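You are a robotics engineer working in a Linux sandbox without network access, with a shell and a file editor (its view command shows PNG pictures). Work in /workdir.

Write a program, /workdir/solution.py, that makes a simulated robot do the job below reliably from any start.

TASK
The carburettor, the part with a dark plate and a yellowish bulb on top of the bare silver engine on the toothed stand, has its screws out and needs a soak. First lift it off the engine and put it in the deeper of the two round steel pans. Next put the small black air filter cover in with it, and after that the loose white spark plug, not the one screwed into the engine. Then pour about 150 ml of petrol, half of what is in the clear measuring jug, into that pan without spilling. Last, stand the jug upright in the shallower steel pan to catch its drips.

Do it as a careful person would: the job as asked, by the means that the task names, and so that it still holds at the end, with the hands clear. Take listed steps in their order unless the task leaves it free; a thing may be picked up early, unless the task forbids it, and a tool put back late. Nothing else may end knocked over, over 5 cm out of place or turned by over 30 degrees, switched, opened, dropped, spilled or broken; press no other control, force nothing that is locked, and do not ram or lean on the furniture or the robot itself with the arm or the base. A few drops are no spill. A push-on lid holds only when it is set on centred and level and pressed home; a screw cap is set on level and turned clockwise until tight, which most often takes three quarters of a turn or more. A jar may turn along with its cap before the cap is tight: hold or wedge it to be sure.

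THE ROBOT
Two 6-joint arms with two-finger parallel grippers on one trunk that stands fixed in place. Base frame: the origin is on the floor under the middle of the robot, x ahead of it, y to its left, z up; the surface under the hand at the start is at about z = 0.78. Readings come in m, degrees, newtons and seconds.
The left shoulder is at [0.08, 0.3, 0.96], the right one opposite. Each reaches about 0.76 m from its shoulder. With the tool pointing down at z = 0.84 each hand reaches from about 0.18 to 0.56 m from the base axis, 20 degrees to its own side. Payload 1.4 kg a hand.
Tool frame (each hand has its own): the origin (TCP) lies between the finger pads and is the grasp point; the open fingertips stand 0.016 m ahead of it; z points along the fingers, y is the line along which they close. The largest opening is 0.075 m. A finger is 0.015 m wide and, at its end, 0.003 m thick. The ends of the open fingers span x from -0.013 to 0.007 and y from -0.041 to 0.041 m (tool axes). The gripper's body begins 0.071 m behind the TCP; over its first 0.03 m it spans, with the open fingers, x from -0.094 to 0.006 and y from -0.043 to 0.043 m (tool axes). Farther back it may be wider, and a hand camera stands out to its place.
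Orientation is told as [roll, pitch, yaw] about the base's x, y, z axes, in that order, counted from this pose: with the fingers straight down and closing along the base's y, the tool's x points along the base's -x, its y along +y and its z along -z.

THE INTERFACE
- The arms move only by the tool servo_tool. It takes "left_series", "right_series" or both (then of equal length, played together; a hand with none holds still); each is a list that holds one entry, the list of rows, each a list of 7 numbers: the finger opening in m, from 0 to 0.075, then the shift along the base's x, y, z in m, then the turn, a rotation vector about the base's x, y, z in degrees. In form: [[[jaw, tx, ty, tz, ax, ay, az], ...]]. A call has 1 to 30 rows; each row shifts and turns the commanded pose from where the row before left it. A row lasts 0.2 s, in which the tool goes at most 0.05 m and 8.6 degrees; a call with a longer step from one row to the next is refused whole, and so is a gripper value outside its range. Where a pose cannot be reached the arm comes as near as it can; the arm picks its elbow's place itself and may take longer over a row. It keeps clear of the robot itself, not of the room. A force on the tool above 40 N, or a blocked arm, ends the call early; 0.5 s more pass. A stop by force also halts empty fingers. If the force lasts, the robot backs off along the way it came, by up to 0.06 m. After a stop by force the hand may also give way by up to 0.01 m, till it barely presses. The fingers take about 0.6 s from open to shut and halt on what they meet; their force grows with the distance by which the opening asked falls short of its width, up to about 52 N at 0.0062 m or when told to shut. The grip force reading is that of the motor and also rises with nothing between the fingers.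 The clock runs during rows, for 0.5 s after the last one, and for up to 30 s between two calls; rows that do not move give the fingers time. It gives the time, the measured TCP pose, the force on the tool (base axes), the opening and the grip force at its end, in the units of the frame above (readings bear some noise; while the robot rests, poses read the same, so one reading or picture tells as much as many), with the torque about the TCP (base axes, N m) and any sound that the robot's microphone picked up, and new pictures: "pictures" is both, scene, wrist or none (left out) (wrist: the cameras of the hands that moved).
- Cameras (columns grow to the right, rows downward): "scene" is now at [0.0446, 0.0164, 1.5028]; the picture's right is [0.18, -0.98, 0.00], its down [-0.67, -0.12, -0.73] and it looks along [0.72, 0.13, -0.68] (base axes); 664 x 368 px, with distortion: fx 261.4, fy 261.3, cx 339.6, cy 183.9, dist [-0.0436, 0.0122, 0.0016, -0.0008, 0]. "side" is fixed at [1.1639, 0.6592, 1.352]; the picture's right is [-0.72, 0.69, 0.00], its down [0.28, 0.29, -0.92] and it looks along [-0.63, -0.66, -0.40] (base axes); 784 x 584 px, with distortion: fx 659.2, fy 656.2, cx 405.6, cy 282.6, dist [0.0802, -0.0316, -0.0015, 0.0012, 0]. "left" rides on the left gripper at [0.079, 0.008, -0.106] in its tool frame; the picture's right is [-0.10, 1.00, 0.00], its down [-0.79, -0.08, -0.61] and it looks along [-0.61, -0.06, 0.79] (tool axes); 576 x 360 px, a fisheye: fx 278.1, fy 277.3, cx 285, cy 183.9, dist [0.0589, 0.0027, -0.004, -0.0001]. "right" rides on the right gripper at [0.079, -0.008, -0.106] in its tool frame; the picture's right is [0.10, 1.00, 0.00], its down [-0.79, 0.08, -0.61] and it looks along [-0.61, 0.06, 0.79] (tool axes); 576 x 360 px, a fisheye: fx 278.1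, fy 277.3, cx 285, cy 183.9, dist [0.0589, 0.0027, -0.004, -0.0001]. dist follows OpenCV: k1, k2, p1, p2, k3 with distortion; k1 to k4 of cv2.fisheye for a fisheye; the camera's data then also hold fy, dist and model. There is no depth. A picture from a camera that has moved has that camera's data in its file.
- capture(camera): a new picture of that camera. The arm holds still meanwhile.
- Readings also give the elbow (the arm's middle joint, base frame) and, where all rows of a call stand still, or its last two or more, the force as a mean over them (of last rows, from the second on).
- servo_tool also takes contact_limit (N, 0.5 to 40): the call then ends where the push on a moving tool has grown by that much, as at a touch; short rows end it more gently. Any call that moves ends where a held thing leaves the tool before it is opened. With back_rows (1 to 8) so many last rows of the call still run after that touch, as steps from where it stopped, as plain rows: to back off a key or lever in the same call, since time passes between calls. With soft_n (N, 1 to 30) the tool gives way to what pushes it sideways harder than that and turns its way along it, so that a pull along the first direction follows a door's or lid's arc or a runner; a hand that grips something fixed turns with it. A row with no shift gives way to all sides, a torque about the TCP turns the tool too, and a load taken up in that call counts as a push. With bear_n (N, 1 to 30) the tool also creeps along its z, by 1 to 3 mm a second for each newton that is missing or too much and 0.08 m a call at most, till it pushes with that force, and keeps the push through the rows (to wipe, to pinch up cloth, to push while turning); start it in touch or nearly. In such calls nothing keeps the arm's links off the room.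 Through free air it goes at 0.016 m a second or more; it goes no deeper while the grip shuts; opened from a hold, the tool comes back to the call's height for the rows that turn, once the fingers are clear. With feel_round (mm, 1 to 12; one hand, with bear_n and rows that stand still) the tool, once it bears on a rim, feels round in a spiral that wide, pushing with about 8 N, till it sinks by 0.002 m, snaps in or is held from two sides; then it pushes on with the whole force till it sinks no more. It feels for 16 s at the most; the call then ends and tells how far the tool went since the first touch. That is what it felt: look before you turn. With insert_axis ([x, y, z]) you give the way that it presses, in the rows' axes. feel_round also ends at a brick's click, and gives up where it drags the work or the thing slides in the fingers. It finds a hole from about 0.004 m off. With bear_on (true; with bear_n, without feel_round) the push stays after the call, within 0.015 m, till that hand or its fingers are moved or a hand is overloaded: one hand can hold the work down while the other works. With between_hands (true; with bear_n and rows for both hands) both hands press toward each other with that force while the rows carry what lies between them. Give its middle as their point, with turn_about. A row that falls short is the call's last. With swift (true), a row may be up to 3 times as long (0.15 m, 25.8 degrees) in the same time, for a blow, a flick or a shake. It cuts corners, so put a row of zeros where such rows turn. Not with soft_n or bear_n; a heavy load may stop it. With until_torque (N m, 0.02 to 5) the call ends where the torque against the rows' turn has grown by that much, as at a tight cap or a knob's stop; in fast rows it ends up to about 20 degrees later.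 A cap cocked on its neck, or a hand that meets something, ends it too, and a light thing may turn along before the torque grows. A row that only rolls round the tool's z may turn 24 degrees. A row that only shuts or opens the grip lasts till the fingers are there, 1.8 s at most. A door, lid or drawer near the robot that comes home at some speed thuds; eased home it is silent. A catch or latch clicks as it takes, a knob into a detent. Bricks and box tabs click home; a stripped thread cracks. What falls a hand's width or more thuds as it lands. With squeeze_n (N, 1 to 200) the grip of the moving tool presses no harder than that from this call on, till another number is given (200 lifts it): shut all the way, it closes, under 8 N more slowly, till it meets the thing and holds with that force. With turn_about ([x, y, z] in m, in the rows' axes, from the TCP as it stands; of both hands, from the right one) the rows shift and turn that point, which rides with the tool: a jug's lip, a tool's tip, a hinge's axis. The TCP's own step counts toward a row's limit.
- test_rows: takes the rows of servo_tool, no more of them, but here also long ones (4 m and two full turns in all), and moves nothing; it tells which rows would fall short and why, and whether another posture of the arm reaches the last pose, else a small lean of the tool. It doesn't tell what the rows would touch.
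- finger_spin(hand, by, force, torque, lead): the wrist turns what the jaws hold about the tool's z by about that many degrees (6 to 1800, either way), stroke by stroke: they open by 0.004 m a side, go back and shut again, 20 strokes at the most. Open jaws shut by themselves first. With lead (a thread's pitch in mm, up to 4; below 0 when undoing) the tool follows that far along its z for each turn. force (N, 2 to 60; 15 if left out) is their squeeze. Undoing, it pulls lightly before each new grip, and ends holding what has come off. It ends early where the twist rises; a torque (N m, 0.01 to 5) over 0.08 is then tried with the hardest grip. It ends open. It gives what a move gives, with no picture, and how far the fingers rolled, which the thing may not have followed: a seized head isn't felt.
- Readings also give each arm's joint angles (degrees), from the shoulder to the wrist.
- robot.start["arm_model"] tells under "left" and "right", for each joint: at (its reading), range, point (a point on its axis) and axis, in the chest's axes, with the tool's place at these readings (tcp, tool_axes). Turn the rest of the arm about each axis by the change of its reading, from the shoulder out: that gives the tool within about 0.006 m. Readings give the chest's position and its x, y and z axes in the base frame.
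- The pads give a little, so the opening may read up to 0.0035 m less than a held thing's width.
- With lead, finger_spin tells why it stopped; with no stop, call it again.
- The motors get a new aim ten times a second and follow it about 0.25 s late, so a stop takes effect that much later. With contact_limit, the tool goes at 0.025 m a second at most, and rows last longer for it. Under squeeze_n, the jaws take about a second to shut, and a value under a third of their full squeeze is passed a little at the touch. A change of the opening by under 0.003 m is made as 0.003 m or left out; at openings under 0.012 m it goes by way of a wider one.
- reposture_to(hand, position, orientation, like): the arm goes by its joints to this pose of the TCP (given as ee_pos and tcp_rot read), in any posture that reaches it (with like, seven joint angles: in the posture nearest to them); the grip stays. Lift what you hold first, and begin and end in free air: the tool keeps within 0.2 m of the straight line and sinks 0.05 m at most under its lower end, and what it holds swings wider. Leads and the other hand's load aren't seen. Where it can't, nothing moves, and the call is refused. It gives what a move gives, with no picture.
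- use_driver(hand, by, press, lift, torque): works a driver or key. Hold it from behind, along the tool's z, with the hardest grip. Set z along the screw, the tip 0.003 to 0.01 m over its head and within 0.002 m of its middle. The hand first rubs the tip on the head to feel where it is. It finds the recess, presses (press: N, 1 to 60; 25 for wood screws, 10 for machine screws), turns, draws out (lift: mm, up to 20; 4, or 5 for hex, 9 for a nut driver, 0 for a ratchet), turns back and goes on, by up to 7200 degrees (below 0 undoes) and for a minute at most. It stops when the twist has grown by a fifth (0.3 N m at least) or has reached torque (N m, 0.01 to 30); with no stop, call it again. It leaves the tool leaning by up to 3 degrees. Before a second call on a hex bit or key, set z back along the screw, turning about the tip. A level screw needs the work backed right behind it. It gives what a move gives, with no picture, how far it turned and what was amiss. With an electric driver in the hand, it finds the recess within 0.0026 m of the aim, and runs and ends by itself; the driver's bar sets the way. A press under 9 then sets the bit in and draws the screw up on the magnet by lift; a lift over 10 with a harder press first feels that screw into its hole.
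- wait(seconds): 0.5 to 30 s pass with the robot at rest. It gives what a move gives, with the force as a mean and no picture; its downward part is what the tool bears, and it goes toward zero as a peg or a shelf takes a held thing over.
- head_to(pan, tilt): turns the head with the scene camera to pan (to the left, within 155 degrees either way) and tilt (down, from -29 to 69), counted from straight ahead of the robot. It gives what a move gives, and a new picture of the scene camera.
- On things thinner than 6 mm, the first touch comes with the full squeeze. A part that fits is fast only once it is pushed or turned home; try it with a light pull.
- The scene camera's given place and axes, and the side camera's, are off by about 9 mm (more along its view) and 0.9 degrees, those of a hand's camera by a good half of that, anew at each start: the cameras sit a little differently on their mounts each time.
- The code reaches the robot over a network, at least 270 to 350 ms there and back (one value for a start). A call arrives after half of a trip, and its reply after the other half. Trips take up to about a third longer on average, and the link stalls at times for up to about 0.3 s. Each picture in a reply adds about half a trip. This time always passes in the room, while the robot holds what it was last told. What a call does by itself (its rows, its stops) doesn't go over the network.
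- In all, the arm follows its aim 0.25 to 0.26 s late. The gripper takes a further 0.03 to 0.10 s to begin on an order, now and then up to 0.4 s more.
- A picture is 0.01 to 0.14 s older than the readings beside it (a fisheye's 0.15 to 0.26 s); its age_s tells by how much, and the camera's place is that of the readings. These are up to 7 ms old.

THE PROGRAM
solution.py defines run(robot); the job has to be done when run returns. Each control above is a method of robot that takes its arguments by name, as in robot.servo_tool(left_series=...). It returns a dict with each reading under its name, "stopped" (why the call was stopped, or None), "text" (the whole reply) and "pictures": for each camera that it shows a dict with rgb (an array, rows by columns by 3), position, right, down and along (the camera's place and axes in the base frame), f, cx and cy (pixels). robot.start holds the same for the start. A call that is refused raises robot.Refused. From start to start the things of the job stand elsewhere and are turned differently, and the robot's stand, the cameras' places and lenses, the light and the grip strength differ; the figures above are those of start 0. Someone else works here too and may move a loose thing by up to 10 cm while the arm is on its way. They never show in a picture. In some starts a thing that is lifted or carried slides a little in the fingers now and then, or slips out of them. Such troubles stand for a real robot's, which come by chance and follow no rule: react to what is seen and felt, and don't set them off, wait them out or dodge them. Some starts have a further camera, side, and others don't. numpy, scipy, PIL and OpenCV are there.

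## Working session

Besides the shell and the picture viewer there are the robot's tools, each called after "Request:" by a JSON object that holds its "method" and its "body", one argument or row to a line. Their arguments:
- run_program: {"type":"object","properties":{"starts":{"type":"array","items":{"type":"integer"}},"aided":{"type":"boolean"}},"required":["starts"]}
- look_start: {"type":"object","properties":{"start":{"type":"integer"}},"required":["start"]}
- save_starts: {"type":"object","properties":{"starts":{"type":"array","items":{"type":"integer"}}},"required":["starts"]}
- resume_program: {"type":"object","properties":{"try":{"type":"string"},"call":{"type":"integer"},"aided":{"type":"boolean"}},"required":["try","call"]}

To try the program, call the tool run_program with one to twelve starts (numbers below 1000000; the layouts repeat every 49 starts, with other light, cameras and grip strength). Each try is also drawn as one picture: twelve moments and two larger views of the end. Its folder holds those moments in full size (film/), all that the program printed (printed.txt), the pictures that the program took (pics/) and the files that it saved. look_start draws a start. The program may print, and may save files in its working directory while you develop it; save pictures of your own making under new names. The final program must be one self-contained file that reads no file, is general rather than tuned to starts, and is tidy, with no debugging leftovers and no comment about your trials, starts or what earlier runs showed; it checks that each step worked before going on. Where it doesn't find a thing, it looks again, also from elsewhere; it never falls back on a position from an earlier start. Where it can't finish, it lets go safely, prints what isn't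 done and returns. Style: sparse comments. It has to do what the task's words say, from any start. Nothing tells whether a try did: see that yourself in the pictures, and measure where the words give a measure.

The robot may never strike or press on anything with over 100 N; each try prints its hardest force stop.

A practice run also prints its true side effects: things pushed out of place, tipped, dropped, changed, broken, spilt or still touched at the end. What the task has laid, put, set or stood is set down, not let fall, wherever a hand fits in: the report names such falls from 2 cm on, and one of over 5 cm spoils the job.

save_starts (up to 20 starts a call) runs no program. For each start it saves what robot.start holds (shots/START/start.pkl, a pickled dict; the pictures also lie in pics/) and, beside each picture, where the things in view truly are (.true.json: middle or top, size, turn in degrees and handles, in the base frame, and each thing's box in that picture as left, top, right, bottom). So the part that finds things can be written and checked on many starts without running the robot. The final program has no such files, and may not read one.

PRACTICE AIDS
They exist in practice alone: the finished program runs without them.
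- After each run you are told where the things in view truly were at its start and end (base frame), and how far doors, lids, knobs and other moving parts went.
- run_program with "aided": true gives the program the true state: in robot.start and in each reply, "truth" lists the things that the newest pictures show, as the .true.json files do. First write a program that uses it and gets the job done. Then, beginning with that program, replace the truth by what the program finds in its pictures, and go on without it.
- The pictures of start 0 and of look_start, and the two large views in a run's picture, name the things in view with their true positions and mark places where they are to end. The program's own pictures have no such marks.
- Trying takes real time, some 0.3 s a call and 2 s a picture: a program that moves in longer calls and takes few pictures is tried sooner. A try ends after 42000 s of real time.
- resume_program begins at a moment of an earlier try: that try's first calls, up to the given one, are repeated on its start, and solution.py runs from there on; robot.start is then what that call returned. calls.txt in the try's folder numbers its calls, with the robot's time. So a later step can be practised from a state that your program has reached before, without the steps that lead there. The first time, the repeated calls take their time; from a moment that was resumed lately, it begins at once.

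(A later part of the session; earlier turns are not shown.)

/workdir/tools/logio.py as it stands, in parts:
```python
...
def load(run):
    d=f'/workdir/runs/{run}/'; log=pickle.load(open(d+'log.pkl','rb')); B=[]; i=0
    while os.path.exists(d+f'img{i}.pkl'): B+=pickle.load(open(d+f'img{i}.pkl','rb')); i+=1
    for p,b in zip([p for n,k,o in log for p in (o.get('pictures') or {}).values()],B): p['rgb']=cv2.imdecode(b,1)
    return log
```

```bash
cd /workdir; head -c 29000 src/h_job.py
```

```text
from g_scene import *
POUR_ML = 150.0
LIP_OUT = 0.053
HANDLE = pose(tool_axes(90, 66), (0.0945, 0.005, 0.078))
# bearing, distance and height of the tool from the arm's foot; its azimuth, lean and roll
SURVEY = [(25, 0.42, 0.99, 0, 8, 0), (35, 0.47, 0.985, 10, 8, 70), (20, 0.50, 1.03, 0, 28, -10),
          (30, 0.38, 1.0, -25, 12, -70), (45, 0.44, 0.985, -15, 0, 30), (22, 0.40, 1.02, 25, 18, 40),
          (28, 0.42, 0.985, -10, 20, -45), (15, 0.36, 0.99, 0, 35, 0)]


def required(result, reason):
    if result is None:
        raise Trouble(reason)
    return result


class Worker:
    """Moving about, looking for things and picking them up."""

    def __init__(self, robot):
        self.rig = Rig(robot)
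        self.cal, self.scene = self.rig.cal, Scene(self.rig)
        self.overview = None

    def go(self, arm, T, margin=0.025):
        for margin in (margin, margin, 0.012):
            path = self.scene.route(arm, self.cal.joints_for(arm.side, T), margin)
            if path is not None and arm.play(path):
                return
        raise Trouble("no free way for the arm")

    @staticmethod
    def parked(arm):
        out = np.sign(arm.foot[1])
        return pose(tool_axes(60 * out, 10), np.r_[arm.foot[:2], 1.03] + heading(60 * out) * 0.25)

    def park(self):
        for arm in self.rig.arms:
            if not arm.load and gap(arm.tool, self.parked(arm))[0] > 0.05:
                self.go(arm, self.parked(arm))

    def clear_the_view(self):
        for arm in self.rig.arms:
            start = arm.read
            raised = [pose(rot(-Y * lean) @ start[:3, :3], np.r_[start[:2, 3] - (0.015, 0), max(start[2, 3], 1.01)])
                      for lean in np.radians(np.arange(0, 40, 2))]
            q = arm.chain.solve(np.array(raised))
            q = q[np.argmax(arm.chain.room(q) > 3)]
            arm.play(np.vstack([np.linspace(arm.q, q, 6)[1:], np.linspace(q, arm.chain.solve(self.parked(arm)), 14)]))

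    def survey(self):
        """Calibrates the cameras and arms from above everything but the engine."""
        scene, cal = self.scene, self.cal
        cal.overview = scene.look(*AHEAD)
        scene.note("carb", required(next(iter(scene.guesses("carb", cal.overview)), None), "no engine in sight"))
        scene.things["clutter"] = (np.eye(4), [("box", (0.2, -1, 0), (1.5, 1, BENCH + 0.135))])
        for arm in self.rig.arms:
            out = np.sign(arm.foot[1])
            for swing, far, z, turn, lean, roll in SURVEY:
                options = [(0.3 * aside + 100 * rise + 0.2 * more, [T], T)
                           for aside in (0, 12, 25, 40) for rise in (0, 0.03) for more in (0, 7, 14)
                           for way in [out * (swing - 25 + aside)]
                           for T in [pose(tool_axes(way + out * turn, lean + more, out * roll),
                                          np.r_[arm.foot[:2], z] + heading(way) * far)]
                           if scene.distance(T[:3, 3], ("clutter",)) > 0.12]
                T = scene.choose(arm, options, least=0.035)
                if T is not None:
                    self.go(arm, T, 0.04)
                    cal.shots[arm.side].append(arm.shoot())
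            self.go(arm, self.parked(arm), 0.04)
        if min(cal.solve().values()) < 4:
            raise Trouble("the hands' pictures do not match the head's")
        scene.find_edge(cal.overview)
        for name in KINDS:
            for guess in scene.guesses(name, cal.overview)[:1]:
                scene.note(name, guess)
        del scene.things["clutter"]

    def look_at(self, arm, point, far, sides=(-35, 0, 35)):
        """Pictures of a place from several sides."""
        shots = []
        for side in sides:
            options = [(0.2 * abs(lean - 12) + 60 * more + 0.3 * abs(side - turn), [T], T)
                       for lean in range(-4, 62, 8) for more in (0, 0.04, 0.08, 0.14) for turn in {side, side / 2}
                       for T in [aimed(point, far + more, bearing(point - arm.foot) + turn, lean)]]
            T = self.scene.choose(arm, options, least=0.025)
            if T is not None:
                self.go(arm, T)
                shots.append(arm.shoot())
        if shots:
            self.cal.learn(shots)
        return shots

    def nearer_arm(self, point):
        return min(self.rig.arms, key=lambda arm: np.linalg.norm(point - arm.foot))

    def seek(self, name, head, arm=None):
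        """Searches the head's picture for a thing and checks the likeliest places from close by."""
        scene, kind = self.scene, KINDS[name]
        self.park()
        self.overview = view = scene.look(*head)
        for guess in scene.guesses(name, view):
            point = apply(guess, kind.shape.middle)
            looker = arm or self.nearer_arm(point)
            busy = any(other.load for other in self.rig.arms)
            shots = [] if busy else self.look_at(looker, point, 0.21 + 0.8 * kind.shape.radius)
            score, T = scene.identify(name, shots + [view], guess)
            if score > kind.least:
                scene.note(name, T)
                return True
            self.park()
        return False

    def find(self, name, arm=None):
        if not any(self.seek(name, head, arm) for head in (AHEAD, (20, 48), (-20, 48))):
            raise Trouble(f"the {KINDS[name].label} is nowhere to be seen")

    def take(self, arm, name, grasp, opening, stops=(0.09, 0.045), lift=0.05):
        """Closes in on a thing, looking again on the way, grips it and lifts it. The grasp is in the thing's axes."""
        scene, kind = self.scene, KINDS[name]
        arm.grip(opening)
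        self.go(arm, back(scene.where(name) @ grasp, stops[0]), 0.02)
        for far in stops:
            T = back(scene.where(name) @ grasp, far)
            arm.slide(T)
            arm.settle(T)
            if scene.track(name, arm.shoot(), scene.look()):
                raise Trouble(f"the {kind.label} has been moved")
        T = scene.where(name) @ grasp
        arm.slide(back(T, 0.028), 0.006)
        arm.settle(back(T, 0.028), 0.008)
        arm.slide(T, 0.006)
        arm.settle(T, 0.003)
        if gap(arm.tool, T)[0] > 0.008:
            raise Trouble(f"the fingers met something on their way to the {kind.label}")
        arm.grip(0)
        self.rig.call("wait", seconds=0.6)
        if name in PARTS:
            scene.before[name] = self.overview
        if arm.empty:
            raise Trouble(f"the fingers missed the {kind.label}")
        H = inv(arm.tool) @ scene.where(name)
        H[1, 3] -= apply(H, grasp[:3, 3])[1]
        arm.load = Load(name, kind.shape.skin(kind.shape.radius / 4), H, arm.tool)
        scene.things[name] = (scene.where(name), [])
        arm.slide(shifted(arm.tool, UP * lift), 0.008)

    def check_hold(self, arm, shots):
        """Updates the held thing's pose. Tells whether it has slid."""
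        shape, old = KINDS[arm.load.name].shape, arm.held
        arm.load = arm.load._replace(pose=in_hand(shape, shots, arm.load.pose))
        return np.linalg.norm(arm.held - old, axis=1).mean() > 0.005

    def lower_into(self, arm, pan, plan, travel, hover):
        """Takes the held thing over a pan, checks that neither has shifted, and lowers it."""
        scene = self.scene
        for _ in range(5):
            P = plan(arm) @ arm.load.pose
            offset = P[:3, 3] - scene.where(pan)[:3, 3]
            above = shifted(P, UP * hover) @ inv(arm.load.pose)
            travel(arm, above)
            arm.settle(above)
            shot = arm.shoot()
            if not (self.check_hold(arm, [shot]) | scene.track(pan, shot, scene.look())):
                break
        else:
            raise Trouble("things keep shifting")
        T = pose(P[:3, :3], scene.where(pan)[:3, 3] + offset) @ inv(arm.load.pose)
        arm.slide(shifted(T, UP * hover / 2), 0.008)
        arm.settle(shifted(T, UP * hover / 2), 0.008)
        arm.slide(T, 0.004)
        arm.settle(T, 0.004)
        if gap(arm.tool, T)[0] > 0.012:
            raise Trouble(f"something is in the way over the {KINDS[pan].label}")

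    def release(self, arm, opening):
        self.scene.note(arm.load.name, arm.tool @ arm.load.pose)
        arm.grip(opening)

    def recover(self):
        """Opens hands that have lost their load, and backs the hands away from what they are near."""
        self.rig.call("wait", seconds=1.5)
        for arm in self.rig.arms:
            if arm.load and arm.empty:
                self.scene.note(arm.load.name, self.scene.where(arm.load.name))
                arm.load = None
            if not arm.load and arm.jaw == 0:
                arm.grip(arm.width + 0.016)
            if gap(arm.tool, self.parked(arm))[0] > 0.05:
                here = arm.tool
                if arm.load and arm.load.name == "jug":
                    self.right_the_jug(arm)
                    continue
                ends = [shifted(here, UP * 0.05)] if arm.load else [back(here, 0.06), shifted(here, UP * 0.06)]
                gaps = self.scene.clearance(arm, self.cal.joints_for(arm.side, ends + [here]))
                arm.slide((ends + [here])[np.minimum(gaps, 0.02).argmax()])

    def right_the_jug(self, arm):
        P = arm.tool @ arm.load.pose
        R = rot(np.cross(P[:3, 2], UP) / np.sinc(math.acos(min(P[2, 2], 1)) / np.pi)) @ P[:3, :3]
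        upright = pose(R, np.r_[P[:2, 3], max(P[2, 3], BENCH + 0.08)])
        arm.follow(line(P, upright) @ inv(arm.load.pose))


class Job(Worker):
    """The steps of the task. Each can be begun again after trouble."""

    def __init__(self, robot):
        super().__init__(robot)
        self.full = self.left_over = self.steepest = None

    def prepare(self):
        self.clear_the_view()
        self.survey()

    def pinch_for(self, arm, name):
        """A grasp of a part as it lies, leaning as the arm will have to over the deep pan."""
        scene, kind = self.scene, KINDS[name]
        P, tin = scene.where(name), scene.where("tin")[:3, 3]
        leans = np.arange(40 if name == "carb" else 30, 56, 5)
        q = self.cal.joints_for(arm.side, [pose(tool_axes(bearing(tin - arm.foot), a), tin + UP * 0.06) for a in leans])
        wanted = leans[np.minimum(arm.chain.room(q), 20).argmax()]
        tips = oblong(-0.002, -kind.opening / 2, 0.007, kind.opening / 2, 0.016)
        floor = scene.ground(name, P)[2] + 0.0045
        options = []
        for (cost, point, axis), sign in itertools.product(kind.pinches, (1, -1)):
            point, axis = apply(P, point), sign * P[:3, :3] @ axis
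            for pitch, roll, yaw in itertools.product(np.radians(range(0, 360, 5)), (0, -5, 5, -10, 10), (0, -10, 10)):
                axes = facing(axis)
                R = rot_z(yaw) @ rot(axes[:, 0] * math.radians(roll)) @ axes[:, [1, 2, 0]] @ rot(Y * pitch)
                if R[2, 2] > -0.55:
                    continue
                T = pose(R, point - R @ (0.002, 0, 0.003))
                rise = max(0, floor - apply(T, tips)[:, 2].min())
                if rise < 0.012:
                    T = shifted(T, UP * rise)
                    lean = math.degrees(math.atan2(-R[2, 0], -R[2, 2]))
                    total = (cost + 200 * rise + (0.8 if name == "carb" else 0.25) * abs(lean - wanted)
                             + 0.5 * abs(roll) + 0.5 * abs(yaw) + 10 * abs(R[2, 1]))
                    options.append((total, [back(T, d) for d in (0, 0.02, 0.05, 0.09)] + [shifted(T, UP * 0.05)],
                                    inv(P) @ T))
        return scene.choose(arm, options, kind.opening, touch=("bench",) + PARTS + ("engine",) * (name == "carb"))

    def berth(self, arm):
        """The tool's pose that sets the held part down low and steady in the deep pan."""
        scene, name, H = self.scene, arm.load.name, arm.load.pose
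        kind, tin = KINDS[name], scene.where("tin")[:3, 3]
        cell, half = 0.002, 0.14
        spare = np.hypot(*np.mgrid[-3:4, -3:4]) < (1.6 if name == "plug" else 3.2)
        tops = ndimage.grey_dilation(scene.relief(tin, half, cell), footprint=spare)
        fingers = thinned(np.vstack([filled(part) for part in finger_outline(self.slack(arm))[:2]]), 0.006)
        centre = apply(H, (-0.006, 0.008, 0.02) if name == "carb" else kind.shape.middle)
        points = np.vstack([apply(H, kind.shape.skin(0.007)), fingers]) - centre
        carb = scene.where("carb")
        spots = square(0.063 if name == "plug" else 0.03, 0.003)[:, :2]
        aim = tin if name == "carb" else apply(carb, (0.006, -0.002 if carb[2, 2] > 0.9 else 0.012, 0.02))
        astray = 500 * np.linalg.norm(spots + tin[:2] - aim[:2], axis=1) * (name != "plug")
        astray[np.linalg.norm(spots, axis=1) > 0.063] = 1000
        tips = (0, -8, 8) if name == "carb" else (0, -12, 12, -25, 25, -40, 40)
        tries = [(np.hypot(x, y), rot_z(yaw) @ rot(np.radians((x, y, 0))) @ rest[:3, :3])
                 for rest in kind.rests for yaw in range(0, 360, 10 if name == "carb" else 20)
                 for x, y in itertools.product(tips if rest is kind.rests[0] or rest is kind.rests[-1] else [0], repeat=2)]
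        q = self.cal.joints_for(arm.side, [pose(M @ H[:3, :3].T, tin + UP * 0.05) for _, M in tries])
        options = []
        for (tip, M), room in zip(tries, arm.chain.room(q)):
            R = M @ H[:3, :3].T
            if room < 3 or R[2, 2] > -0.5:
                continue
            turned = points @ R.T
            cells = np.clip(np.round((turned[:, :2] + spots[:, None] + half) / cell).astype(int), 0, len(tops) - 1)
            heights = (tops[cells[..., 0], cells[..., 1]] - turned[:, 2]).max(1) + 0.002
            costs = 1000 * (heights - BENCH) + astray
            if name == "carb":
                costs += tip + 0.15 * abs(wrap(bearing(M[:, 1]) + 80))
            elif name == "cover":
                costs += 0.2 * tip + 10 * abs(M[:, 0] @ carb[:3, 1])
            for k in np.argsort(costs)[:2]:
                T = pose(R, np.r_[tin[:2] + spots[k], heights[k]] - R @ centre)
                options.append((costs[k], [T, shifted(T, UP * 0.07)], T))
        return required(scene.choose(arm, options, self.slack(arm), touch=("bench", "tin") + PARTS),
                        "no way to reach into the deep pan")

    @staticmethod
    def slack(arm):
        return min(JAW, 1.15 * arm.width + 0.004)

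    def transfer(self, name):
        scene, kind = self.scene, KINDS[name]
        arm = next((arm for arm in self.rig.arms if arm.load), None)
        if arm:
            self.find("tin")
        else:
            self.find(name)
            if scene.in_tin(name):
                return
            arm = self.nearer_arm(scene.middle(name))
            self.take(arm, name, required(self.pinch_for(arm, name), f"no way to grip the {kind.label}"), kind.opening)
            self.check_hold(arm, [arm.shoot()])
        self.lower_into(arm, "tin", self.berth, self.go, 0.07)
        self.release(arm, self.slack(arm))
        arm.slide(shifted(arm.tool, UP * 0.07), 0.008)
        shots = self.look_at(arm, scene.middle(name), 0.22, (-25, 25))
        score, T = fit(kind.shape, shots, scene.where(name), 0.008, 15, blocked=scene.hiding(name))
        if score > 0.8 * kind.least:
            scene.note(name, T)
        else:
            self.seek(name, AHEAD)
        if not scene.in_tin(name):
            raise Trouble(f"the {kind.label} has not stayed in the deep pan")

    def handle_room(self, arm, P):
        """Degrees of joint room for taking a jug at this pose by its handle, or 0."""
        T = P @ HANDLE
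        q = self.cal.joints_for(arm.side, [T, back(T, 0.08), shifted(T, UP * 0.08)])
        room = arm.chain.room(q).min()
        return room if room > 8 and self.scene.clearance(arm, q, 0.03, ("jug",)).min() > 0.01 else 0

    def turn_jug(self, arm):
        """Takes the jug by its rim and turns it, just off the bench, so that its handle comes within reach."""
        P, angles = self.scene.where("jug"), np.arange(-240, 241, 10)
        for shift in sorted(square(0.1, 0.05), key=np.linalg.norm):
            rooms = np.array([self.handle_room(arm, shifted(P, shift) @ pose(rot_z(a))) for a in angles])
            rooms = ndimage.minimum_filter1d(rooms, 3)
            if rooms.any() and P[0, 3] + shift[0] > min(self.scene.edge + 0.05, P[0, 3] - 0.001):
                break
        else:
            raise Trouble("the jug's handle is out of reach")
        options = []
        for angle, room in zip(angles, rooms):
            path = np.array([shifted(P, s * shift + UP * 0.016) @ pose(rot_z(s * angle)) for s in np.linspace(0, 1, 10)])
            cost = np.abs(angles[rooms > 0] - angle).min() + 0.03 * abs(angle) - 0.3 * min(room, 30)
            for at, sign, flip, lean in itertools.product((50, 70, 90, 110, 130), (1, -1), (90, -90), (0, 10, 20, 30)):
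                grasp = pose(rot(heading(sign * at + 90) * math.radians(5)) @ tool_axes(sign * at + flip, lean),
                             heading(sign * at) * 0.058 + UP * 0.137)
                poses = path @ grasp
                options.append((cost + 0.1 * lean, [back(poses[0], 0.06), *poses, back(poses[-1], 0.06)],
                                (grasp, inv(poses[0]) @ poses)))
        grasp, moves = required(self.scene.choose(arm, options, 0.036, touch=("jug",)), "no way to turn the jug")
        self.take(arm, "jug", grasp, 0.036, stops=(0.07, 0.045), lift=0.018)
        path = shifted(arm.load.origin, UP * 0.016) @ moves
        arm.follow(np.vstack([line(A, B) for A, B in zip(path, path[1:])]))
        arm.settle(path[-1], 0.01)
        self.set_down(arm, shifted(path[-1], -UP * 0.016))

    def set_down(self, arm, T):
        arm.slide(T, 0.004)
        arm.settle(T, 0.004)
        self.release(arm, arm.width + 0.018)
        arm.slide(back(arm.tool, 0.06), 0.008)

    def hold_jug(self):
        """Makes sure that the right hand has the jug by its handle."""
        arm = self.rig.right
        if arm.load and gap(inv(arm.load.pose), HANDLE)[0] > 0.05:
            self.put_back(arm)
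        for _ in range(4):
            if arm.load:
                return arm
            self.find("jug", arm)
            if self.handle_room(arm, self.scene.where("jug")):
                self.take(arm, "jug", HANDLE, 0.03, stops=(0.08, 0.045), lift=0.035)
                self.check_hold(arm, [arm.shoot()])
            else:
                self.turn_jug(arm)
        raise Trouble("the jug's handle does not come within reach")

    def carry(self, arm, T):
        """Takes the jug to a pose without tipping it, no higher than it must go."""
        here = arm.tool
        options = []
        for rise, aside in itertools.product(np.arange(0, 0.15, 0.02), square(0.06, 0.06)):
            z = max(here[2, 3], T[2, 3]) + rise
            A, B = (pose(P[:3, :3], np.r_[P[:2, 3], z]) for P in (here, T))
            stops = [here, A, shifted(blend(A, B, 0.5), aside), B, T]
            poses = [blend(P, Q, s) for P, Q in (stops[1:3], stops[2:4]) for s in np.linspace(0, 1, 9)]
            options.append((100 * rise + 50 * np.linalg.norm(aside), poses, stops))
        stops = required(self.scene.choose(arm, options, touch=("bench",), room=0.5, least=0.008), "no way for the jug")
        arm.follow(np.vstack([line(A, B) for A, B in zip(stops, stops[1:])]))

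    def tilted(self, azimuth, tilts):
        """Poses of the jug with its lip towards the deep pan, as low as the pan and what is in it allow."""
        skin, tin = JUG.skin(0.008), self.scene.where("tin")[:3, 3]
        poses = []
        for tilt in tilts:
            R, early = rot_z(azimuth + 180) @ rot(-Y * math.radians(tilt)), max(0, 1 - tilt / 45)
            P = pose(R, tin + UP * 0.22 - heading(azimuth) * (LIP_OUT + 0.035 * early) - R @ SPOUT)
            for _ in range(10):
                P[2, 3] -= self.scene.distance(apply(P, skin), ("engine", "trunk")).min() - 0.012 - 0.008 * early
            poses.append(P)
        return np.array(poses)

    def pouring_side(self, arm):
        """The way to pour so that the petrol falls into a gap and not onto the parts."""
        tin, cell = self.scene.where("tin")[:3, 3], 0.002
        tops = ndimage.gaussian_filter(self.scene.relief(tin, 0.06, cell), 4)
        options = []
        for azimuth in range(60, 181, 10):
            i, j = np.round((0.06 - heading(azimuth)[:2] * (LIP_OUT - 0.01)) / cell).astype(int)
            options.append((0.05 * abs(azimuth - 120) + 500 * (tops[i, j] - BENCH),
                            self.tilted(azimuth, (0, 20, 40, 60, 78)) @ inv(arm.load.pose), azimuth))
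        return required(self.scene.choose(arm, options, touch=("bench", "tin") + PARTS), "no way to pour")

    def gauge(self, arm, azimuth, tilts):
        """Reads the volume in the jug from its surface at a few tilts; None if it does not show."""
        shots = []
        for tilt in tilts:
            self.tilt_to(arm, azimuth, tilt)
            self.rig.call("wait", seconds=0.5)
            shots.append(arm.shoot())
        self.check_hold(arm, shots)
        score, volume = petrol_in(shots, arm.load.pose)
        return volume if score > 0.1 else None

    @staticmethod
    def tilt_of(arm):
        P = arm.tool @ arm.load.pose
        return math.degrees(math.atan2(P[2, 0], P[2, 2]))

    def tilt_to(self, arm, azimuth, tilt, step=0.012, turn=3.0):
        start = self.tilt_of(arm)
        poses = self.tilted(azimuth, np.linspace(start, tilt, int(abs(tilt - start) / 3) + 2)[1:]) @ inv(arm.load.pose)
        arm.follow(poses, step, turn)
        return poses[-1]

    def pour(self):
        scene = self.scene
        if not self.rig.right.load:
            self.find("dish", self.rig.right)
            self.find("tin", self.rig.right)
        else:
            self.find("tin")
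        arm = self.hold_jug()
        azimuth = self.pouring_side(arm)
        self.carry(arm, self.tilted(azimuth, [0])[0] @ inv(arm.load.pose))
        if scene.track("tin", arm.shoot(), scene.look()):
            raise Trouble("the deep pan has been moved")
        volume = required(self.gauge(arm, azimuth, (20, 30, 40)), "the petrol's level does not show")
        self.full = self.full or volume
        wanted = self.full - (POUR_ML + self.full / 2) / 2
        for _ in range(4):
            if volume < wanted + 14:
                break
            # Near the end each further degree pours about 14 ml.
            self.steepest = (71 + (150 - wanted) / 14 if self.steepest is None
                             else self.steepest + min((volume - wanted) / 16, 3))
            arm.settle(self.tilt_to(arm, azimuth, 50))
            shot = arm.shoot()
            if scene.track("tin", shot, scene.look()):
                raise Trouble("the deep pan has been moved")
            self.check_hold(arm, [shot])
            arm.settle(self.tilt_to(arm, azimuth, 53 + max(0, 300 - volume) / 16), 0.012)
            self.tilt_to(arm, azimuth, self.steepest - 2, 0.002, 0.3)
            self.tilt_to(arm, azimuth, self.steepest, 0.001, 0.25)
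            self.rig.call("wait", seconds=2.5)
            volume = required(self.gauge(arm, azimuth, (45, 35, 25)), "the petrol's level does not show")
        self.tilt_to(arm, azimuth, 0)
        self.left_over = volume
        if volume > wanted + 25:
            raise Trouble("too little has come out")

    def dish_pose(self, arm):
        """The tool's pose that stands the jug in the shallow pan; a far pan is reached with the jug leaning a little."""
        dish, H = self.scene.where("dish")[:3, 3], arm.load.pose
        away, now = unit((dish - arm.foot) * (1, 1, 0)), bearing((arm.tool @ H)[:3, 0])
        options = []
        for yaw, lean, short in itertools.product(range(-120, 121, 5), np.radians((0, 4, 8, 12, 15)), (0, 0.006, 0.012)):
            T = pose(rot(np.cross(away, UP) * lean) @ rot_z(now + yaw),
                     dish + UP * (0.015 + 0.047 * math.sin(lean)) - away * short) @ inv(H)
            options.append((60 * lean + 600 * short + 0.02 * abs(yaw), [T, shifted(T, UP * 0.045)], T))
        return required(self.scene.choose(arm, options, touch=("bench", "dish"), room=1),
                        "the shallow pan is out of reach")

    def jug_in_dish(self, arm):
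        scene = self.scene
        dish = scene.where("dish")
        shots = self.look_at(arm, apply(dish, UP * 0.07), 0.3, (-20, 20))
        self.park()
        views = shots + [scene.look(*AHEAD)]
        score, P = fit(JUG, views, scene.where("jug"), 0.008, (8, 8, 10), blocked=scene.hiding("jug"))
        scene.note("jug", P)
        return score > 0.7 * KINDS["jug"].least and np.hypot(*(P - dish)[:2, 3]) < 0.03 and P[2, 2] > 0.985

    def stand_jug(self):
        arm = self.hold_jug()
        self.lower_into(arm, "dish", self.dish_pose, self.carry, 0.045)
        self.release(arm, 0.026)
        arm.slide(back(arm.tool, 0.07), 0.008)
        if not self.jug_in_dish(arm):
            raise Trouble("the jug does not stand upright in the shallow pan")

    def put_back(self, arm):
        above = shifted(arm.load.origin, UP * 0.03)
        (self.carry if arm.load.name == "jug" else self.go)(arm, above)
        self.set_down(arm, arm.load.origin)

    def attempt(self, step, tries):
        """Gives what went wrong last, or None."""
        reason = None
        for _ in range(tries):
            try:
                if reason:
                    self.recover()
                step()
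                return None
            except Trouble as trouble:
                reason = str(trouble)
                print(f"Trouble: {reason}")
        return reason

    def finish(self):
        for arm in self.rig.arms:
            if arm.load:
                self.put_back(arm)
        self.park()


def run(robot):
    job = Job(robot)
    steps = [("look the bench over", job.prepare, 2),
             ("find the deep pan", lambda: job.find("tin", job.rig.left), 2),
             *((f"put the {KINDS[name].label} in the deep pan", lambda name=name: job.transfer(name), 6)
               for name in PARTS),
             ("pour the petrol", job.pour, 5),
             ("stand the jug in the shallow pan", job.stand_jug, 4)]
    for k, (_, step, tries) in enumerate(steps):
        reason = job.attempt(step, tries)
        if reason:
            print(f"Not done ({reason}): " + "; ".join(text for text, _, _ in steps[k:]))
            job.attempt(job.recover, 1)
            break
    else:
        print(f"Done; poured about {job.full - job.left_over:.0f} of {job.full:.0f} ml.")
    job.attempt(job.finish, 3)
```

```bash
cd /workdir; cat tools/build.py exp/wrap.py tools/logio.py tools/data.py tools/fake.py tools/lay.py tools/par.sh; cat /tmp/h.py
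```

```text
import sys,re,glob
def body(f):
    return ''.join(l for l in open(f) if not re.match(r'from [a-z]_\w+ import \*',l)).strip('\n')
parts=[body(f) for f in sorted(glob.glob('/workdir/src/[a-z]_*.py'))]
if len(sys.argv)>1:
    parts.append(body('/workdir/exp/wrap.py'))
    parts+=[body(f'/workdir/exp/{n}.py') for n in sys.argv[1:] if n!='log']
open('/workdir/solution.py','w').write('\n\n\n'.join(parts)+'\n')
import pickle, traceback
np.set_printoptions(precision=4,suppress=True,linewidth=170)
LOG=[]; TRUTH={}; NOTES=[]
class Spy:
    def __init__(s,r):
        s.r=r; s.start=r.start; s.Refused=r.Refused; LOG.append(('start',{},r.start)); s.upd(r.start)
    def upd(s,o):
        for t in o.get('truth') or []: TRUTH[t['name']]=t
    def __getattr__(s,n):
        f=getattr(s.r,n)
        def g(**kw):
            o=f(**kw); o['real']=time.time(); LOG.append((n,kw,o)); s.upd(o)
            if o.get('stopped'): print(f'   [{len(LOG)-1}] stopped:',o['stopped'][:200])
            return o
        return g
_run=globals().get('run')
def run(robot):
    t=time.process_time(); t0=time.time()
    try: (globals().get('main') or _run)(Spy(robot))
    except Exception: print(traceback.format_exc())
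    finally:
        P=[p for n,k,o in LOG for p in (o.get('pictures') or {}).values()]; B=[cv2.imencode('.png',np.asarray(p.pop('rgb'),np.uint8))[1] for p in P]
        for i in range(0,len(B),40): pickle.dump(B[i:i+40],open(f'img{i//40}.pkl','wb'))
        pickle.dump(LOG,open('log.pkl','wb')); pickle.dump(NOTES,open('notes.pkl','wb')); print('cpu',round(time.process_time()-t),'real',round(time.time()-t0))
import pickle,os,cv2
def load(run):
    d=f'/workdir/runs/{run}/'; log=pickle.load(open(d+'log.pkl','rb')); B=[]; i=0
    while os.path.exists(d+f'img{i}.pkl'): B+=pickle.load(open(d+f'img{i}.pkl','rb')); i+=1
    for p,b in zip([p for n,k,o in log for p in (o.get('pictures') or {}).values()],B): p['rgb']=cv2.imdecode(b,1)
    return log
import logio,copy
from tcal import *
from f_things import *
from shapes import crop,draw,circle,loadrun
NAMES={'carb':'carburettor','cover':'air filter cover','plug':'new spark plug','tin':'steel wash tin','dish':'screw dish','jug':'measuring jug'}
View.balls=()
SHAPES={n:k.shape for n,k in KINDS.items()}
RUNS=[f'016_start{s}' for s in(0,6,8,10,11,12,13,14,15,16,18,30)]
def TP(v,n):
    t=v.truth[NAMES[n]]; T=pose(rot_z(t['yaw']),t['centre'][:2]+[t['foot_top_z'][0]])
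    return T@pose(p=[-0.0155,0,0]) if n=='jug' else T
def data(run):
    f=f'/workdir/runs/{run}/views.pkl'
    if os.path.exists(f):
        c,S=pickle.load(open(f,'rb')); log=logio.load(run)
        for v in S: v.rgb=list(log[v.i][2]['pictures'].values())[0]['rgb']
        return c,S
    log,c=setup(run); notes={i:n for n,i in pickle.load(open(f'/workdir/runs/{run}/notes.pkl','rb'))}
    S=[];T={}; last=None
    for i,(n,k,o) in enumerate(log):
        for t in o.get('truth') or []: T[t['name']]=t
        if 'left_ee_pos' in o: last=o
        if i==0 or not o.get('pictures'): continue
        h=list(o['pictures'])[0]
        if h in SIDES: v=mkshot(dict(last,pictures=o['pictures']),h); v.name=notes.get(i,'shot')
        else: v=View(o['pictures'][h]); v.name='head'
        v.truth=dict(T); v.fresh=[t['name'] for t in o.get('truth') or []]; v.i=i; v.now={k:x for k,x in last.items() if k.startswith(('left_','right_','time'))}; S.append(v)
        if v.name=='survey': c.shots[h].append(v)
    c.overview=next(v for v in S if v.name=='head'); c.solve()
    for v in S:
        if v.name=='head': c.place(v)
        elif v.name!='survey': c.link(v,0.002,0.012); v.good=c.refine(v)
    c.maps={}; keep=[v.rgb for v in S]
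    for v in S: v.rgb=None
    pickle.dump((c,S),open(f,'wb'))
    for v,k in zip(S,keep): v.rgb=k
    return c,S
def bgr(v,g=0.75,flip=True):
    im=(255*(v.rgb[...,::-1]/255)**g).astype(np.uint8)
    return (im[::-1,::-1] if flip and v.fisheye else im).copy()
if __name__=='__main__':
    for run in sys.argv[1:]:
        c,S=data(run); print(run,len(S)); show(c)
COL={0:(0,255,0),1:(255,128,0),2:(0,255,255),3:(255,0,255)}
def overlay(v,sh,T,half=None,size=380,gamma=0.65,label='',stretch=False,sp=0.002):
    im,pr=crop(v,apply(T,sh.middle),half or sh.radius*1.25,size,gamma,stretch); rows=sh.marks(apply(inv(T),v.eye),sp*sh.radius/0.05)
    for k in(1,0,2,3):
        for p in pr(apply(T,rows[rows[:,6]==k,:3])):
            x,y=np.round(p).astype(int)
            if 0<=x<size-1 and 0<=y<size-1: im[y:y+2,x:x+2]=COL[k]
    cv2.putText(im,f'{v.i} {v.name} {label}',(3,14),0,0.45,(0,255,255),1); return im
def TT(v,n):
    T=TP(v,n)
    if n=='plug': T[2,3]=v.truth[NAMES[n]]['centre'][2]; T=T@pose(rot([0,np.pi/2,0]))
    return T
def diff(T,T0,sh):
    return np.r_[(apply(T,sh.middle)-apply(T0,sh.middle))*1e3,np.degrees(rotvec(T[:3,:3]@T0[:3,:3].T))].round(1)
from shapes import *
_st=pickle.load(open('shots/1/start.pkl','rb'))
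CH={h:Kinematics(_st['arm_model'][h],pose(np.array(_st['chest axes']).T,_st['chest position'])) for h in SIDES}
class FakeArm: pass
def fake(h,jaw=0.075,c=None):
    c=c or Calibration(CH,None)
    a=FakeArm(); a.cal=c; a.side=h; a.chain=c.chains[h]; a.jaw=jaw; a.foot=a.chain.points[0]; a.held=None; a.q=a.chain.at; return a
STARTS=sorted(int(x) for x in os.listdir('shots'))
def aided_world(TRUTH):
    w=World(); P=lambda n,z=None: pose(rot_z(TRUTH[n]['yaw']),TRUTH[n]['centre'][:2]+[BENCH])
    w.things['engine']=(P('carburettor'),[('box',(-0.062,-0.105,0.14),(0.07,0.075,0.27)),('box',(-0.04,-0.055,0.25),(0.05,0.055,0.29)),('box',(0,0,0.17),(0.03,0.11,0.205)),('drum',0.12,(0,0.145)),('box',(-0.15,-0.04,0.15),(-0.05,0.08,0.25))])
    w.things['tin']=(P('steel wash tin'),[('wall',(0.0735,0.003),(0.080,0.055),0.004)])
    w.things['dish']=(P('screw dish'),[('wall',(0.067,0.003),(0.073,0.040),0.002)])
    return w
import json,glob,os,pickle,numpy as np
def truth(s):
    T={}
    for f in glob.glob(f'/workdir/shots/{s}/pics/*.true.json'):
        for t in json.load(open(f))['things']: T.setdefault(t['name'],t)
    return T
if __name__=='__main__':
  names=set()
  for s in sorted(int(x) for x in os.listdir('shots')):
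    T=truth(s); names|=set(T)
    st=pickle.load(open(f'shots/{s}/start.pkl','rb'))
    o=f"{s:2d} {'S' if 'side' in st['pictures'] else ' '} "
    for n in ['carburettor','sprocket engine stand','steel wash tin','air filter cover','new spark plug','measuring jug','screw dish']:
        t=T.get(n)
        o+= (f"{n.split()[-1][:4]} {t['centre'][0]:.2f},{t['centre'][1]:+.2f} {t['yaw']:+4.0f}|" if t else f"{n.split()[-1][:4]} ---------------|")
    print(o, T['steel wash tin']['foot_top_z'][0], st['left_ee_pos'][2], st['chest position'])
  print(names)
#!/bin/bash
export OMP_NUM_THREADS=1 OPENBLAS_NUM_THREADS=1; f=$1; shift
python $f 0 "$@" >/tmp/o0 2>&1 & python $f 1 "$@" >/tmp/o1 2>&1; wait
if grep -q Traceback /tmp/o0 /tmp/o1; then cat /tmp/o0 /tmp/o1; else sort -k2,2 -s /tmp/o0 /tmp/o1; fi
import sys; sys.path.insert(0,'/workdir/tools')
from learn import *
from g_scene import *
cv2.setNumThreads(1)
for r in(['006_start9','006_start1'],['006_start30'])[int(sys.argv[1])]:
    c,S=loadrun(r); c.overview.truth=S[0].truth
    for n in KINDS:
        V=[v for v in S if v.name==NAMES[n]]
        if not V: continue
        V=[v for v in V if gap(TT(v,n),TT(V[0],n))[0]<0.002][:3]; sc=Scene(None)
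        for m in KINDS: sc.note(m,TT(V[0],m))
        o=''
        for m,h in [(n,0)]+[(n,1)]*(n in PARTS)+[(m,m in PARTS) for m in KINDS if m!=n]:
            sc.before={m:None} if h else {}; t=time.process_time(); keep=dict(sc.things)
            if m!=n: del sc.things[n]
            g=pose(p=Scene.ground(n,TT(V[0],n)))@KINDS[m].rests[0]; s,T=sc.identify(m,V+[c.overview],g); sc.things=keep
            o+=f' {m}{"*"*h} {s:.2f}'+(f' {diff(T,TT(V[0],n),SHAPES[n]).round().astype(int)} {time.process_time()-t:.0f}s' if m==n else '')
        print(r[9:],n,len(V),o,flush=True)
```

```bash
cd /workdir; python tools/lay.py; head -20 tools/tcal.py; cat tools/learn.py | head -40; python - <<'E'
import pickle
st=pickle.load(open('/workdir/shots/1/start.pkl','rb'))
print({k:(v if k not in('pictures','text') else '...') for k,v in st.items()})
E
```

```text
 0 S carb 0.56,+0.17 -125|stan 0.56,+0.17  -90|tin 0.47,-0.10 +101|cove 0.56,+0.43  +12|plug 0.40,+0.28  -90|jug 0.54,-0.41  -93|dish 0.79,-0.27  -14| 0.78 0.8906 [-0.0001, 0.0001, 0.96]
 1 S carb 0.46,+0.12 -125|stan 0.46,+0.12  -90|tin 0.33,-0.18  -19|cove 0.42,+0.43 +168|plug 0.30,+0.23  -90|jug 0.50,-0.48  -32|dish 0.71,-0.24 +180| 0.78 0.8861 [-0.0001, -0.0001, 0.96]
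 2 S carb 0.51,+0.17 -125|stan 0.51,+0.17  -90|tin 0.38,-0.09  -92|cove 0.50,+0.37 -127|plug 0.35,+0.28  -90|jug 0.40,-0.45  -67|dish 0.73,-0.20  +52| 0.78 0.8853 [-0.0001, 0.0, 0.9599]
 3 S carb 0.46,+0.17 -125|stan 0.46,+0.17  -90|tin 0.40,-0.13  -92|cove 0.48,+0.40 -167|plug 0.30,+0.28  -90|jug 0.50,-0.43 -179|dish 0.64,-0.20  +56| 0.78 0.8851 [-0.0, 0.0001, 0.96]
 4 S carb 0.46,+0.12 -125|stan 0.46,+0.12  -90|tin 0.41,-0.11  -11|cove 0.42,+0.36   +0|plug 0.30,+0.23  -90|jug 0.38,-0.37 -175|dish 0.63,-0.24  -42| 0.78 0.8846 [0.0, -0.0, 0.9599]
 5 S carb 0.46,+0.17 -125|stan 0.46,+0.17  -90|tin 0.47,-0.16  +21|cove 0.41,+0.39  +32|plug 0.30,+0.28  -90|jug 0.39,-0.44  -19|dish 0.67,-0.25   +0| 0.78 0.8861 [0.0001, -0.0003, 0.9601]
 6 S carb 0.56,+0.17 -125|stan 0.56,+0.17  -90|tin 0.42,-0.10  -70|cove 0.47,+0.44  +92|plug 0.40,+0.28  -90|jug 0.42,-0.38   +5|dish 0.78,-0.19  +39| 0.78 0.8844 [0.0002, -0.0001, 0.96]
 7 S carb 0.46,+0.12 -125|stan 0.46,+0.12  -90|tin 0.45,-0.12 -122|cove 0.45,+0.38 -149|plug 0.30,+0.23  -90|jug 0.47,-0.36 +113|dish 0.68,-0.25   -6| 0.78 0.8847 [0.0, 0.0, 0.9601]
 8 S carb 0.51,+0.17 -125|stan 0.51,+0.17  -90|tin 0.42,-0.09 -116|cove 0.55,+0.38 -173|plug 0.35,+0.28  -90|jug 0.55,-0.40  +26|dish 0.68,-0.13 -138| 0.78 0.8859 [0.0001, -0.0, 0.9599]
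 9 S carb 0.51,+0.17 -125|stan 0.51,+0.17  -90|tin 0.42,-0.14   +0|cove 0.39,+0.41  +39|plug 0.35,+0.28  -90|jug 0.52,-0.39 +116|dish 0.71,-0.26  +73| 0.78 0.8845 [0.0001, 0.0002, 0.9599]
10 S carb 0.46,+0.12 -125|stan 0.46,+0.12  -90|tin 0.34,-0.15 -114|cove 0.43,+0.30  +68|plug 0.30,+0.23  -90|jug 0.39,-0.46  +36|dish 0.65,-0.31 -152| 0.78 0.8849 [0.0002, -0.0002, 0.96]
11 S carb 0.51,+0.17 -125|stan 0.51,+0.17  -90|tin 0.41,-0.13 +134|cove 0.52,+0.41 +162|plug 0.35,+0.28  -90|jug 0.48,-0.41   +1|dish 0.73,-0.11 -175| 0.78 0.8855 [-0.0001, 0.0001, 0.9599]
12 S carb 0.51,+0.17 -125|stan 0.51,+0.17  -90|tin 0.43,-0.08  +11|cove 0.45,+0.34 -102|plug 0.35,+0.28  -90|jug 0.44,-0.27 +173|dish 0.65,-0.11  -76| 0.78 0.8854 [0.0002, -0.0001, 0.96]
13 S carb 0.51,+0.22 -125|stan 0.51,+0.21  -90|tin 0.43,-0.02  +86|cove 0.40,+0.46  +87|plug 0.35,+0.33  -90|jug 0.41,-0.23  +12|dish 0.63,-0.22  -93| 0.78 0.884 [0.0001, 0.0001, 0.9599]
14 S carb 0.56,+0.17 -125|stan 0.56,+0.17  -90|tin 0.43,-0.06  -94|cove 0.39,+0.41  +30|plug 0.40,+0.28  -90|jug 0.42,-0.33 +115|dish 0.65,-0.05  -90| 0.78 0.8851 [0.0, -0.0001, 0.9602]
15 S carb 0.46,+0.12 -125|stan 0.46,+0.12  -90|tin 0.38,-0.13   -1|cove 0.45,+0.35 +179|plug 0.30,+0.23  -90|jug 0.38,-0.45  +32|dish 0.62,-0.35 -142| 0.78 0.891 [-0.0, -0.0, 0.96]
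16 S carb 0.46,+0.17 -125|stan 0.46,+0.17  -90|tin 0.41,-0.08 -146|cove 0.39,+0.42  -17|plug 0.30,+0.28  -90|jug 0.40,-0.35   -6|dish 0.66,-0.21 -142| 0.78 0.8846 [-0.0, 0.0001, 0.96]
17 S carb 0.51,+0.17 -125|stan 0.51,+0.17  -90|tin 0.48,-0.07  +68|cove 0.49,+0.35 -165|plug 0.35,+0.28  -90|jug 0.39,-0.36  +90|dish 0.72,-0.25  +57| 0.78 0.8847 [-0.0, 0.0, 0.9599]
18 S carb 0.46,+0.17 -125|stan 0.46,+0.17  -90|tin 0.36,-0.17 +175|cove 0.48,+0.34 +132|plug 0.30,+0.28  -90|jug 0.38,-0.37  +44|dish 0.61,-0.28  -46| 0.78 0.8856 [0.0001, -0.0, 0.9601]
19 S carb 0.46,+0.17 -125|stan 0.46,+0.17  -90|tin 0.42,-0.18  -82|cove 0.35,+0.46  +38|plug 0.30,+0.28  -90|jug 0.46,-0.40  +73|dish 0.65,-0.09 +100| 0.78 0.8849 [-0.0001, 0.0, 0.9599]
20 S carb 0.51,+0.17 -125|stan 0.51,+0.17  -90|tin 0.39,-0.13 +129|cove 0.54,+0.39 -165|plug 0.35,+0.28  -90|jug 0.53,-0.44 -125|dish 0.75,-0.25  +88| 0.78 0.8864 [-0.0, -0.0, 0.9599]
21 S carb 0.56,+0.12 -125|stan 0.56,+0.12  -90|tin 0.44,-0.13  +66|cove 0.61,+0.34  +51|plug 0.40,+0.23  -90|jug 0.42,-0.39  +26|dish 0.69,-0.14  +79| 0.78 0.8851 [0.0001, -0.0, 0.96]
23 S carb 0.46,+0.17 -125|stan 0.46,+0.17  -90|tin 0.34,-0.10 +107|cove 0.30,+0.43 +153|plug 0.30,+0.28  -90|jug 0.39,-0.46 -115|dish 0.63,-0.10  +97| 0.78 0.8851 [-0.0, -0.0, 0.9599]
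24 S carb 0.46,+0.17 -125|stan 0.46,+0.17  -90|tin 0.33,-0.18  +25|cove 0.38,+0.42  +38|plug 0.30,+0.28  -90|jug 0.50,-0.44 -135|dish 0.66,-0.11 +114| 0.78 0.8848 [0.0001, 0.0, 0.9602]
25 S carb 0.51,+0.17 -125|stan 0.51,+0.17  -90|tin 0.43,-0.15 +179|cove 0.36,+0.39  -76|plug 0.35,+0.28  -90|jug 0.52,-0.40 -144|dish 0.75,-0.25   +2| 0.78 0.8859 [-0.0003, -0.0001, 0.9599]
26 S carb 0.46,+0.17 -125|stan 0.46,+0.17  -90|tin 0.41,-0.12 -179|cove 0.43,+0.37 -165|plug 0.30,+0.28  -90|jug 0.34,-0.41   +7|dish 0.68,-0.07  -37| 0.78 0.8847 [-0.0, -0.0001, 0.96]
27 S carb 0.56,+0.17 -125|stan 0.56,+0.17  -90|tin 0.45,-0.08 -163|cove 0.52,+0.37  +95|plug 0.40,+0.28  -90|jug 0.55,-0.39  +91|dish 0.74,-0.30  +67| 0.78 0.8849 [0.0001, 0.0, 0.96]
28 S carb 0.56,+0.22 -125|stan 0.56,+0.21  -90|tin 0.57,-0.08  +80|cove 0.54,+0.52  -55|plug 0.40,+0.33  -90|jug 0.51,-0.40 -120|dish 0.80,-0.05   +5| 0.78 0.8856 [-0.0001, -0.0, 0.9601]
29 S carb 0.51,+0.22 -125|stan 0.51,+0.21  -90|tin 0.45,-0.05  -88|cove 0.36,+0.49 +151|plug 0.35,+0.33  -90|jug 0.53,-0.26  +44|dish 0.69,-0.04 -128| 0.78 0.8844 [0.0001, 0.0001, 0.9599]
30 S carb 0.51,+0.17 -125|stan 0.51,+0.17  -90|tin 0.38,-0.08  -83|cove 0.35,+0.40 -128|plug 0.35,+0.28  -90|jug 0.47,-0.30  +89|dish 0.70,-0.27  +33| 0.78 0.8849 [-0.0, -0.0001, 0.96]
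31 S carb 0.51,+0.12 -125|stan 0.51,+0.12  -90|tin 0.38,-0.17 -117|cove 0.41,+0.38  -27|plug 0.35,+0.23  -90|jug 0.39,-0.44  -41|dish 0.71,-0.31  -46| 0.78 0.8862 [-0.0, -0.0, 0.9601]
32 S carb 0.56,+0.12 -125|stan 0.56,+0.12  -90|tin 0.47,-0.13  +49|cove 0.52,+0.38 -118|plug 0.40,+0.23  -90|jug 0.44,-0.45 +174|dish 0.74,-0.16 +179| 0.78 0.8905 [-0.0, 0.0, 0.96]
33 S carb 0.46,+0.17 -125|stan 0.46,+0.17  -90|tin 0.45,-0.08 -125|cove 0.30,+0.42 -172|plug 0.30,+0.28  -90|jug 0.42,-0.45  +91|dish 0.63,-0.31  -81| 0.78 0.8862 [0.0001, -0.0, 0.96]
34 S carb 0.51,+0.22 -125|stan 0.51,+0.21  -90|tin 0.39,+0.00 +177|cove 0.36,+0.52  -32|plug 0.35,+0.33  -90|jug 0.53,-0.33   +1|dish 0.64,-0.04  +60| 0.78 0.8984 [0.0, -0.0001, 0.96]
35 S carb 0.51,+0.12 -125|stan 0.51,+0.12  -90|tin 0.39,-0.12  -10|cove 0.45,+0.30 -131|plug 0.35,+0.23  -90|jug 0.56,-0.46  +73|dish 0.67,-0.16   +1| 0.78 0.886 [0.0, 0.0, 0.96]
36 S carb 0.51,+0.22 -125|stan 0.51,+0.21  -90|tin 0.40,-0.04  +84|cove 0.34,+0.43  -15|plug 0.35,+0.33  -90|jug 0.37,-0.27 -116|dish 0.71,-0.14 -177| 0.78 0.8847 [-0.0001, -0.0001, 0.9601]
37 S carb 0.51,+0.17 -125|stan 0.51,+0.17  -90|tin 0.40,-0.13 +173|cove 0.36,+0.40 +160|plug 0.35,+0.28  -90|jug 0.46,-0.39  +39|dish 0.64,-0.10 +139| 0.78 0.8858 [-0.0001, -0.0001, 0.96]
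38 S carb 0.56,+0.12 -125|stan 0.56,+0.12  -90|tin 0.41,-0.14  -90|cove 0.49,+0.42  +69|plug 0.40,+0.23  -90|jug 0.42,-0.37  +52|dish 0.76,-0.34 -147| 0.78 0.8847 [-0.0001, 0.0002, 0.9601]
39 S carb 0.51,+0.12 -125|stan 0.51,+0.12  -90|tin 0.41,-0.17   +2|cove 0.48,+0.41 -170|plug 0.35,+0.23  -90|jug 0.55,-0.42   -9|dish 0.69,-0.16  -65| 0.78 0.8861 [-0.0003, 0.0001, 0.96]
{'stop switch wire', 'carburettor', 'steel wash tin', 'primer bulb', 'air filter cover', 'starter cup', 'sprocket engine stand', 'choke lever', 'bare engine', 'measuring jug', 'spark plug', 'oily cotton rag', 'throttle lever', 'screw dish', 'intake block', 'new spark plug'}
import logio
from dev import *
from b_calib import *
def readpose(o,h): return pose(Rotation.from_euler('xyz',o[h+'_tcp_rot'],degrees=True).as_matrix()@DOWN_POSE,o[h+'_ee_pos'])
def mkshot(o,h): return Shot(o['pictures'][h],h,np.radians(o[h+'_joint angles'])[Kinematics.JOINTS],readpose(o,h),o[h+'_width'])
def setup(run):
    log=logio.load(run); st=log[0][2]
    chains={h:Kinematics(st['arm_model'][h],pose(np.array(st['chest axes']).T,st['chest position'])) for h in SIDES}
    ov=View([o for n,k,o in log if n=='head_to'][0]['pictures']['scene'])
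    return log,Calibration(chains,ov)
def show(c):
    print('head',np.degrees(c.head[:3]).round(2),(c.head[3:]*1e3).round(1))
    for h in SIDES:
        x=c.arm[h]; print(h,'off',np.degrees(x[:6]).round(1),'base',(x[6:9]*1e3).round(1),'mount',np.degrees(x[9:12]).round(1),(x[12:15]*1e3).round(1),'give',np.degrees(x[15:]).round(2), 'tiperr',(c.shots[h][0].project(TIP_APEX,c.mount[h]@twist(x[9:15]))-c.tips[h]).ravel().round(1) if h in c.tips else None)
if __name__=='__main__':
  for run in sys.argv[2:]:
    log,c=setup(run); N=int(sys.argv[1])
    S={h:[mkshot(o,h) for n,k,o in log[1:] if h in (o.get('pictures') or {})] for h in SIDES}
    for h in SIDES: c.shots[h]=S[h][:N]
    t=time.time(); print(run,c.solve(),time.time()-t); show(c)
from data import *
def learn(build,P,items,rounds=3,steps=(0.002,0.001,0.0005),slacks=(0.002,0.0012,0.001)):
    """items: [views,T,shift,turn]"""
    P=dict(P)
    for rd in range(rounds):
        sh=build(**P); pp=[]
        for it in items:
            if len(it)==4: it.append(it[1])
            s,it[4]=fit(sh,it[0],it[1],it[2],it[3]); pp+=[(p,it[4]) for p in patches_of(it[0],apply(it[4],sh.middle),sh.radius+0.01) if p.far<0.4]
        def ev(P):
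            sh=build(**P); return np.mean([p.scorer(sh,T,slacks[rd])[0](T[None])[0] for p,T in pp])
        b=ev(P); b0=b
        for k in P:
            lo,hi=ev({**P,k:P[k]-steps[rd]}),ev({**P,k:P[k]+steps[rd]})
            d=(hi-lo)/(2*(2*b-lo-hi)) if 2*b>lo+hi else np.sign(hi-lo); P[k]=round(P[k]+float(np.clip(d,-1.3,1.3))*steps[rd],4); b=ev(P)
        print(rd,len(pp),round(b0,3),round(b,3),P,flush=True)
    return P
{'stopped': None, 'text': '...', 'time': 0.0, 'left_ee_pos': [0.3968, 0.3023, 0.8861], 'left_tcp_rot': [0.4, 0.0, -0.1], 'left_contact_force': [0.1, 0.2, 0.0], 'left_ft_torque': [0.01, -0.03, -0.01], 'left_width': 0.0749, 'left_grip_force': 0.0, 'left_joint angles': [-0.2, 26.7, 0.0, 93.1, 60.2, 90.4, -0.3], 'left_elbow': [0.198, 0.3001, 1.1961], 'right_ee_pos': [0.3994, -0.2996, 0.8853], 'right_tcp_rot': [-0.4, -0.7, 0.5], 'right_contact_force': [0.2, -0.1, 1.2], 'right_ft_torque': [-0.02, -0.03, 0.0], 'right_width': 0.0749, 'right_grip_force': 0.0, 'right_joint angles': [0.3, 26.6, 0.0, 93.2, 59.5, 90.4, -0.3], 'right_elbow': [0.1981, -0.2989, 1.1959], 'chest position': [-0.0001, -0.0001, 0.96], 'chest axes': [[1.0, 0.0, 0.0], [0.0, 1.0, 0.0], [0.0, 0.0, 1.0]], 'head pan, tilt': [4.4, 64.3], 'pictures': '...', 'arm_model': {'left': {'at': [-0.15, 26.66, 0.0, 93.14, 60.23, 90.4, -0.26], 'range': [[-148.0, 173.0], [-88.0, 118.0], [0.0, 0.0], [2.0, 175.0], [-88.0, 88.0], [2.0, 178.0], [-118.0, 118.0]], 'point': [[0.06, 0.3, -0.0409], [0.08, 0.3, 0.0], [0.08, 0.3, 0.0], [0.1984, 0.3003, 0.2359], [0.4409, 0.301, 0.1663], [0.4803, 0.3011, 0.0922], [0.4408, 0.3013, 0.057]], 'axis': [[0.0, 0.0, -1.0], [-0.0026, 1.0, 0.0], [0.0, 0.0, 0.0], [-0.0026, 1.0, 0.0], [-0.0026, 1.0, 0.0], [1.0, 0.0026, -0.0005], [0.0005, -0.0071, 1.0]], 'slides': [False, False, False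, False, False, False, False], 'tcp': [0.3967, 0.3023, -0.074], 'tool_axes': [[-1.0, 0.0019, 0.0006], [0.0019, 1.0, 0.0071], [-0.0005, 0.0071, -1.0]]}, 'right': {'at': [0.29, 26.62, 0.0, 93.25, 59.46, 90.4, -0.25], 'range': [[-148.0, 173.0], [-88.0, 118.0], [0.0, 0.0], [2.0, 175.0], [-88.0, 88.0], [2.0, 178.0], [-118.0, 118.0]], 'point': [[0.06, -0.3, -0.0409], [0.08, -0.2999, 0.0], [0.08, -0.2999, 0.0], [0.1983, -0.2993, 0.236], [0.4406, -0.298, 0.1661], [0.481, -0.2979, 0.0925], [0.4419, -0.2983, 0.0568]], 'axis': [[0.0, 0.0, 1.0], [-0.0051, 1.0, 0.0], [0.0, 0.0, 0.0], [-0.0051, 1.0, 0.0], [-0.0051, 1.0, 0.0], [-0.9999, -0.0051, -0.0117], [0.0117, -0.0069, -0.9999]], 'slides': [False, False, False, False, False, False, False], 'tcp': [0.3994, -0.2996, -0.0747], 'tool_axes': [[-0.9999, -0.0095, -0.0117], [-0.0094, 0.9999, -0.007], [0.0117, -0.0069, -0.9999]]}}}
```

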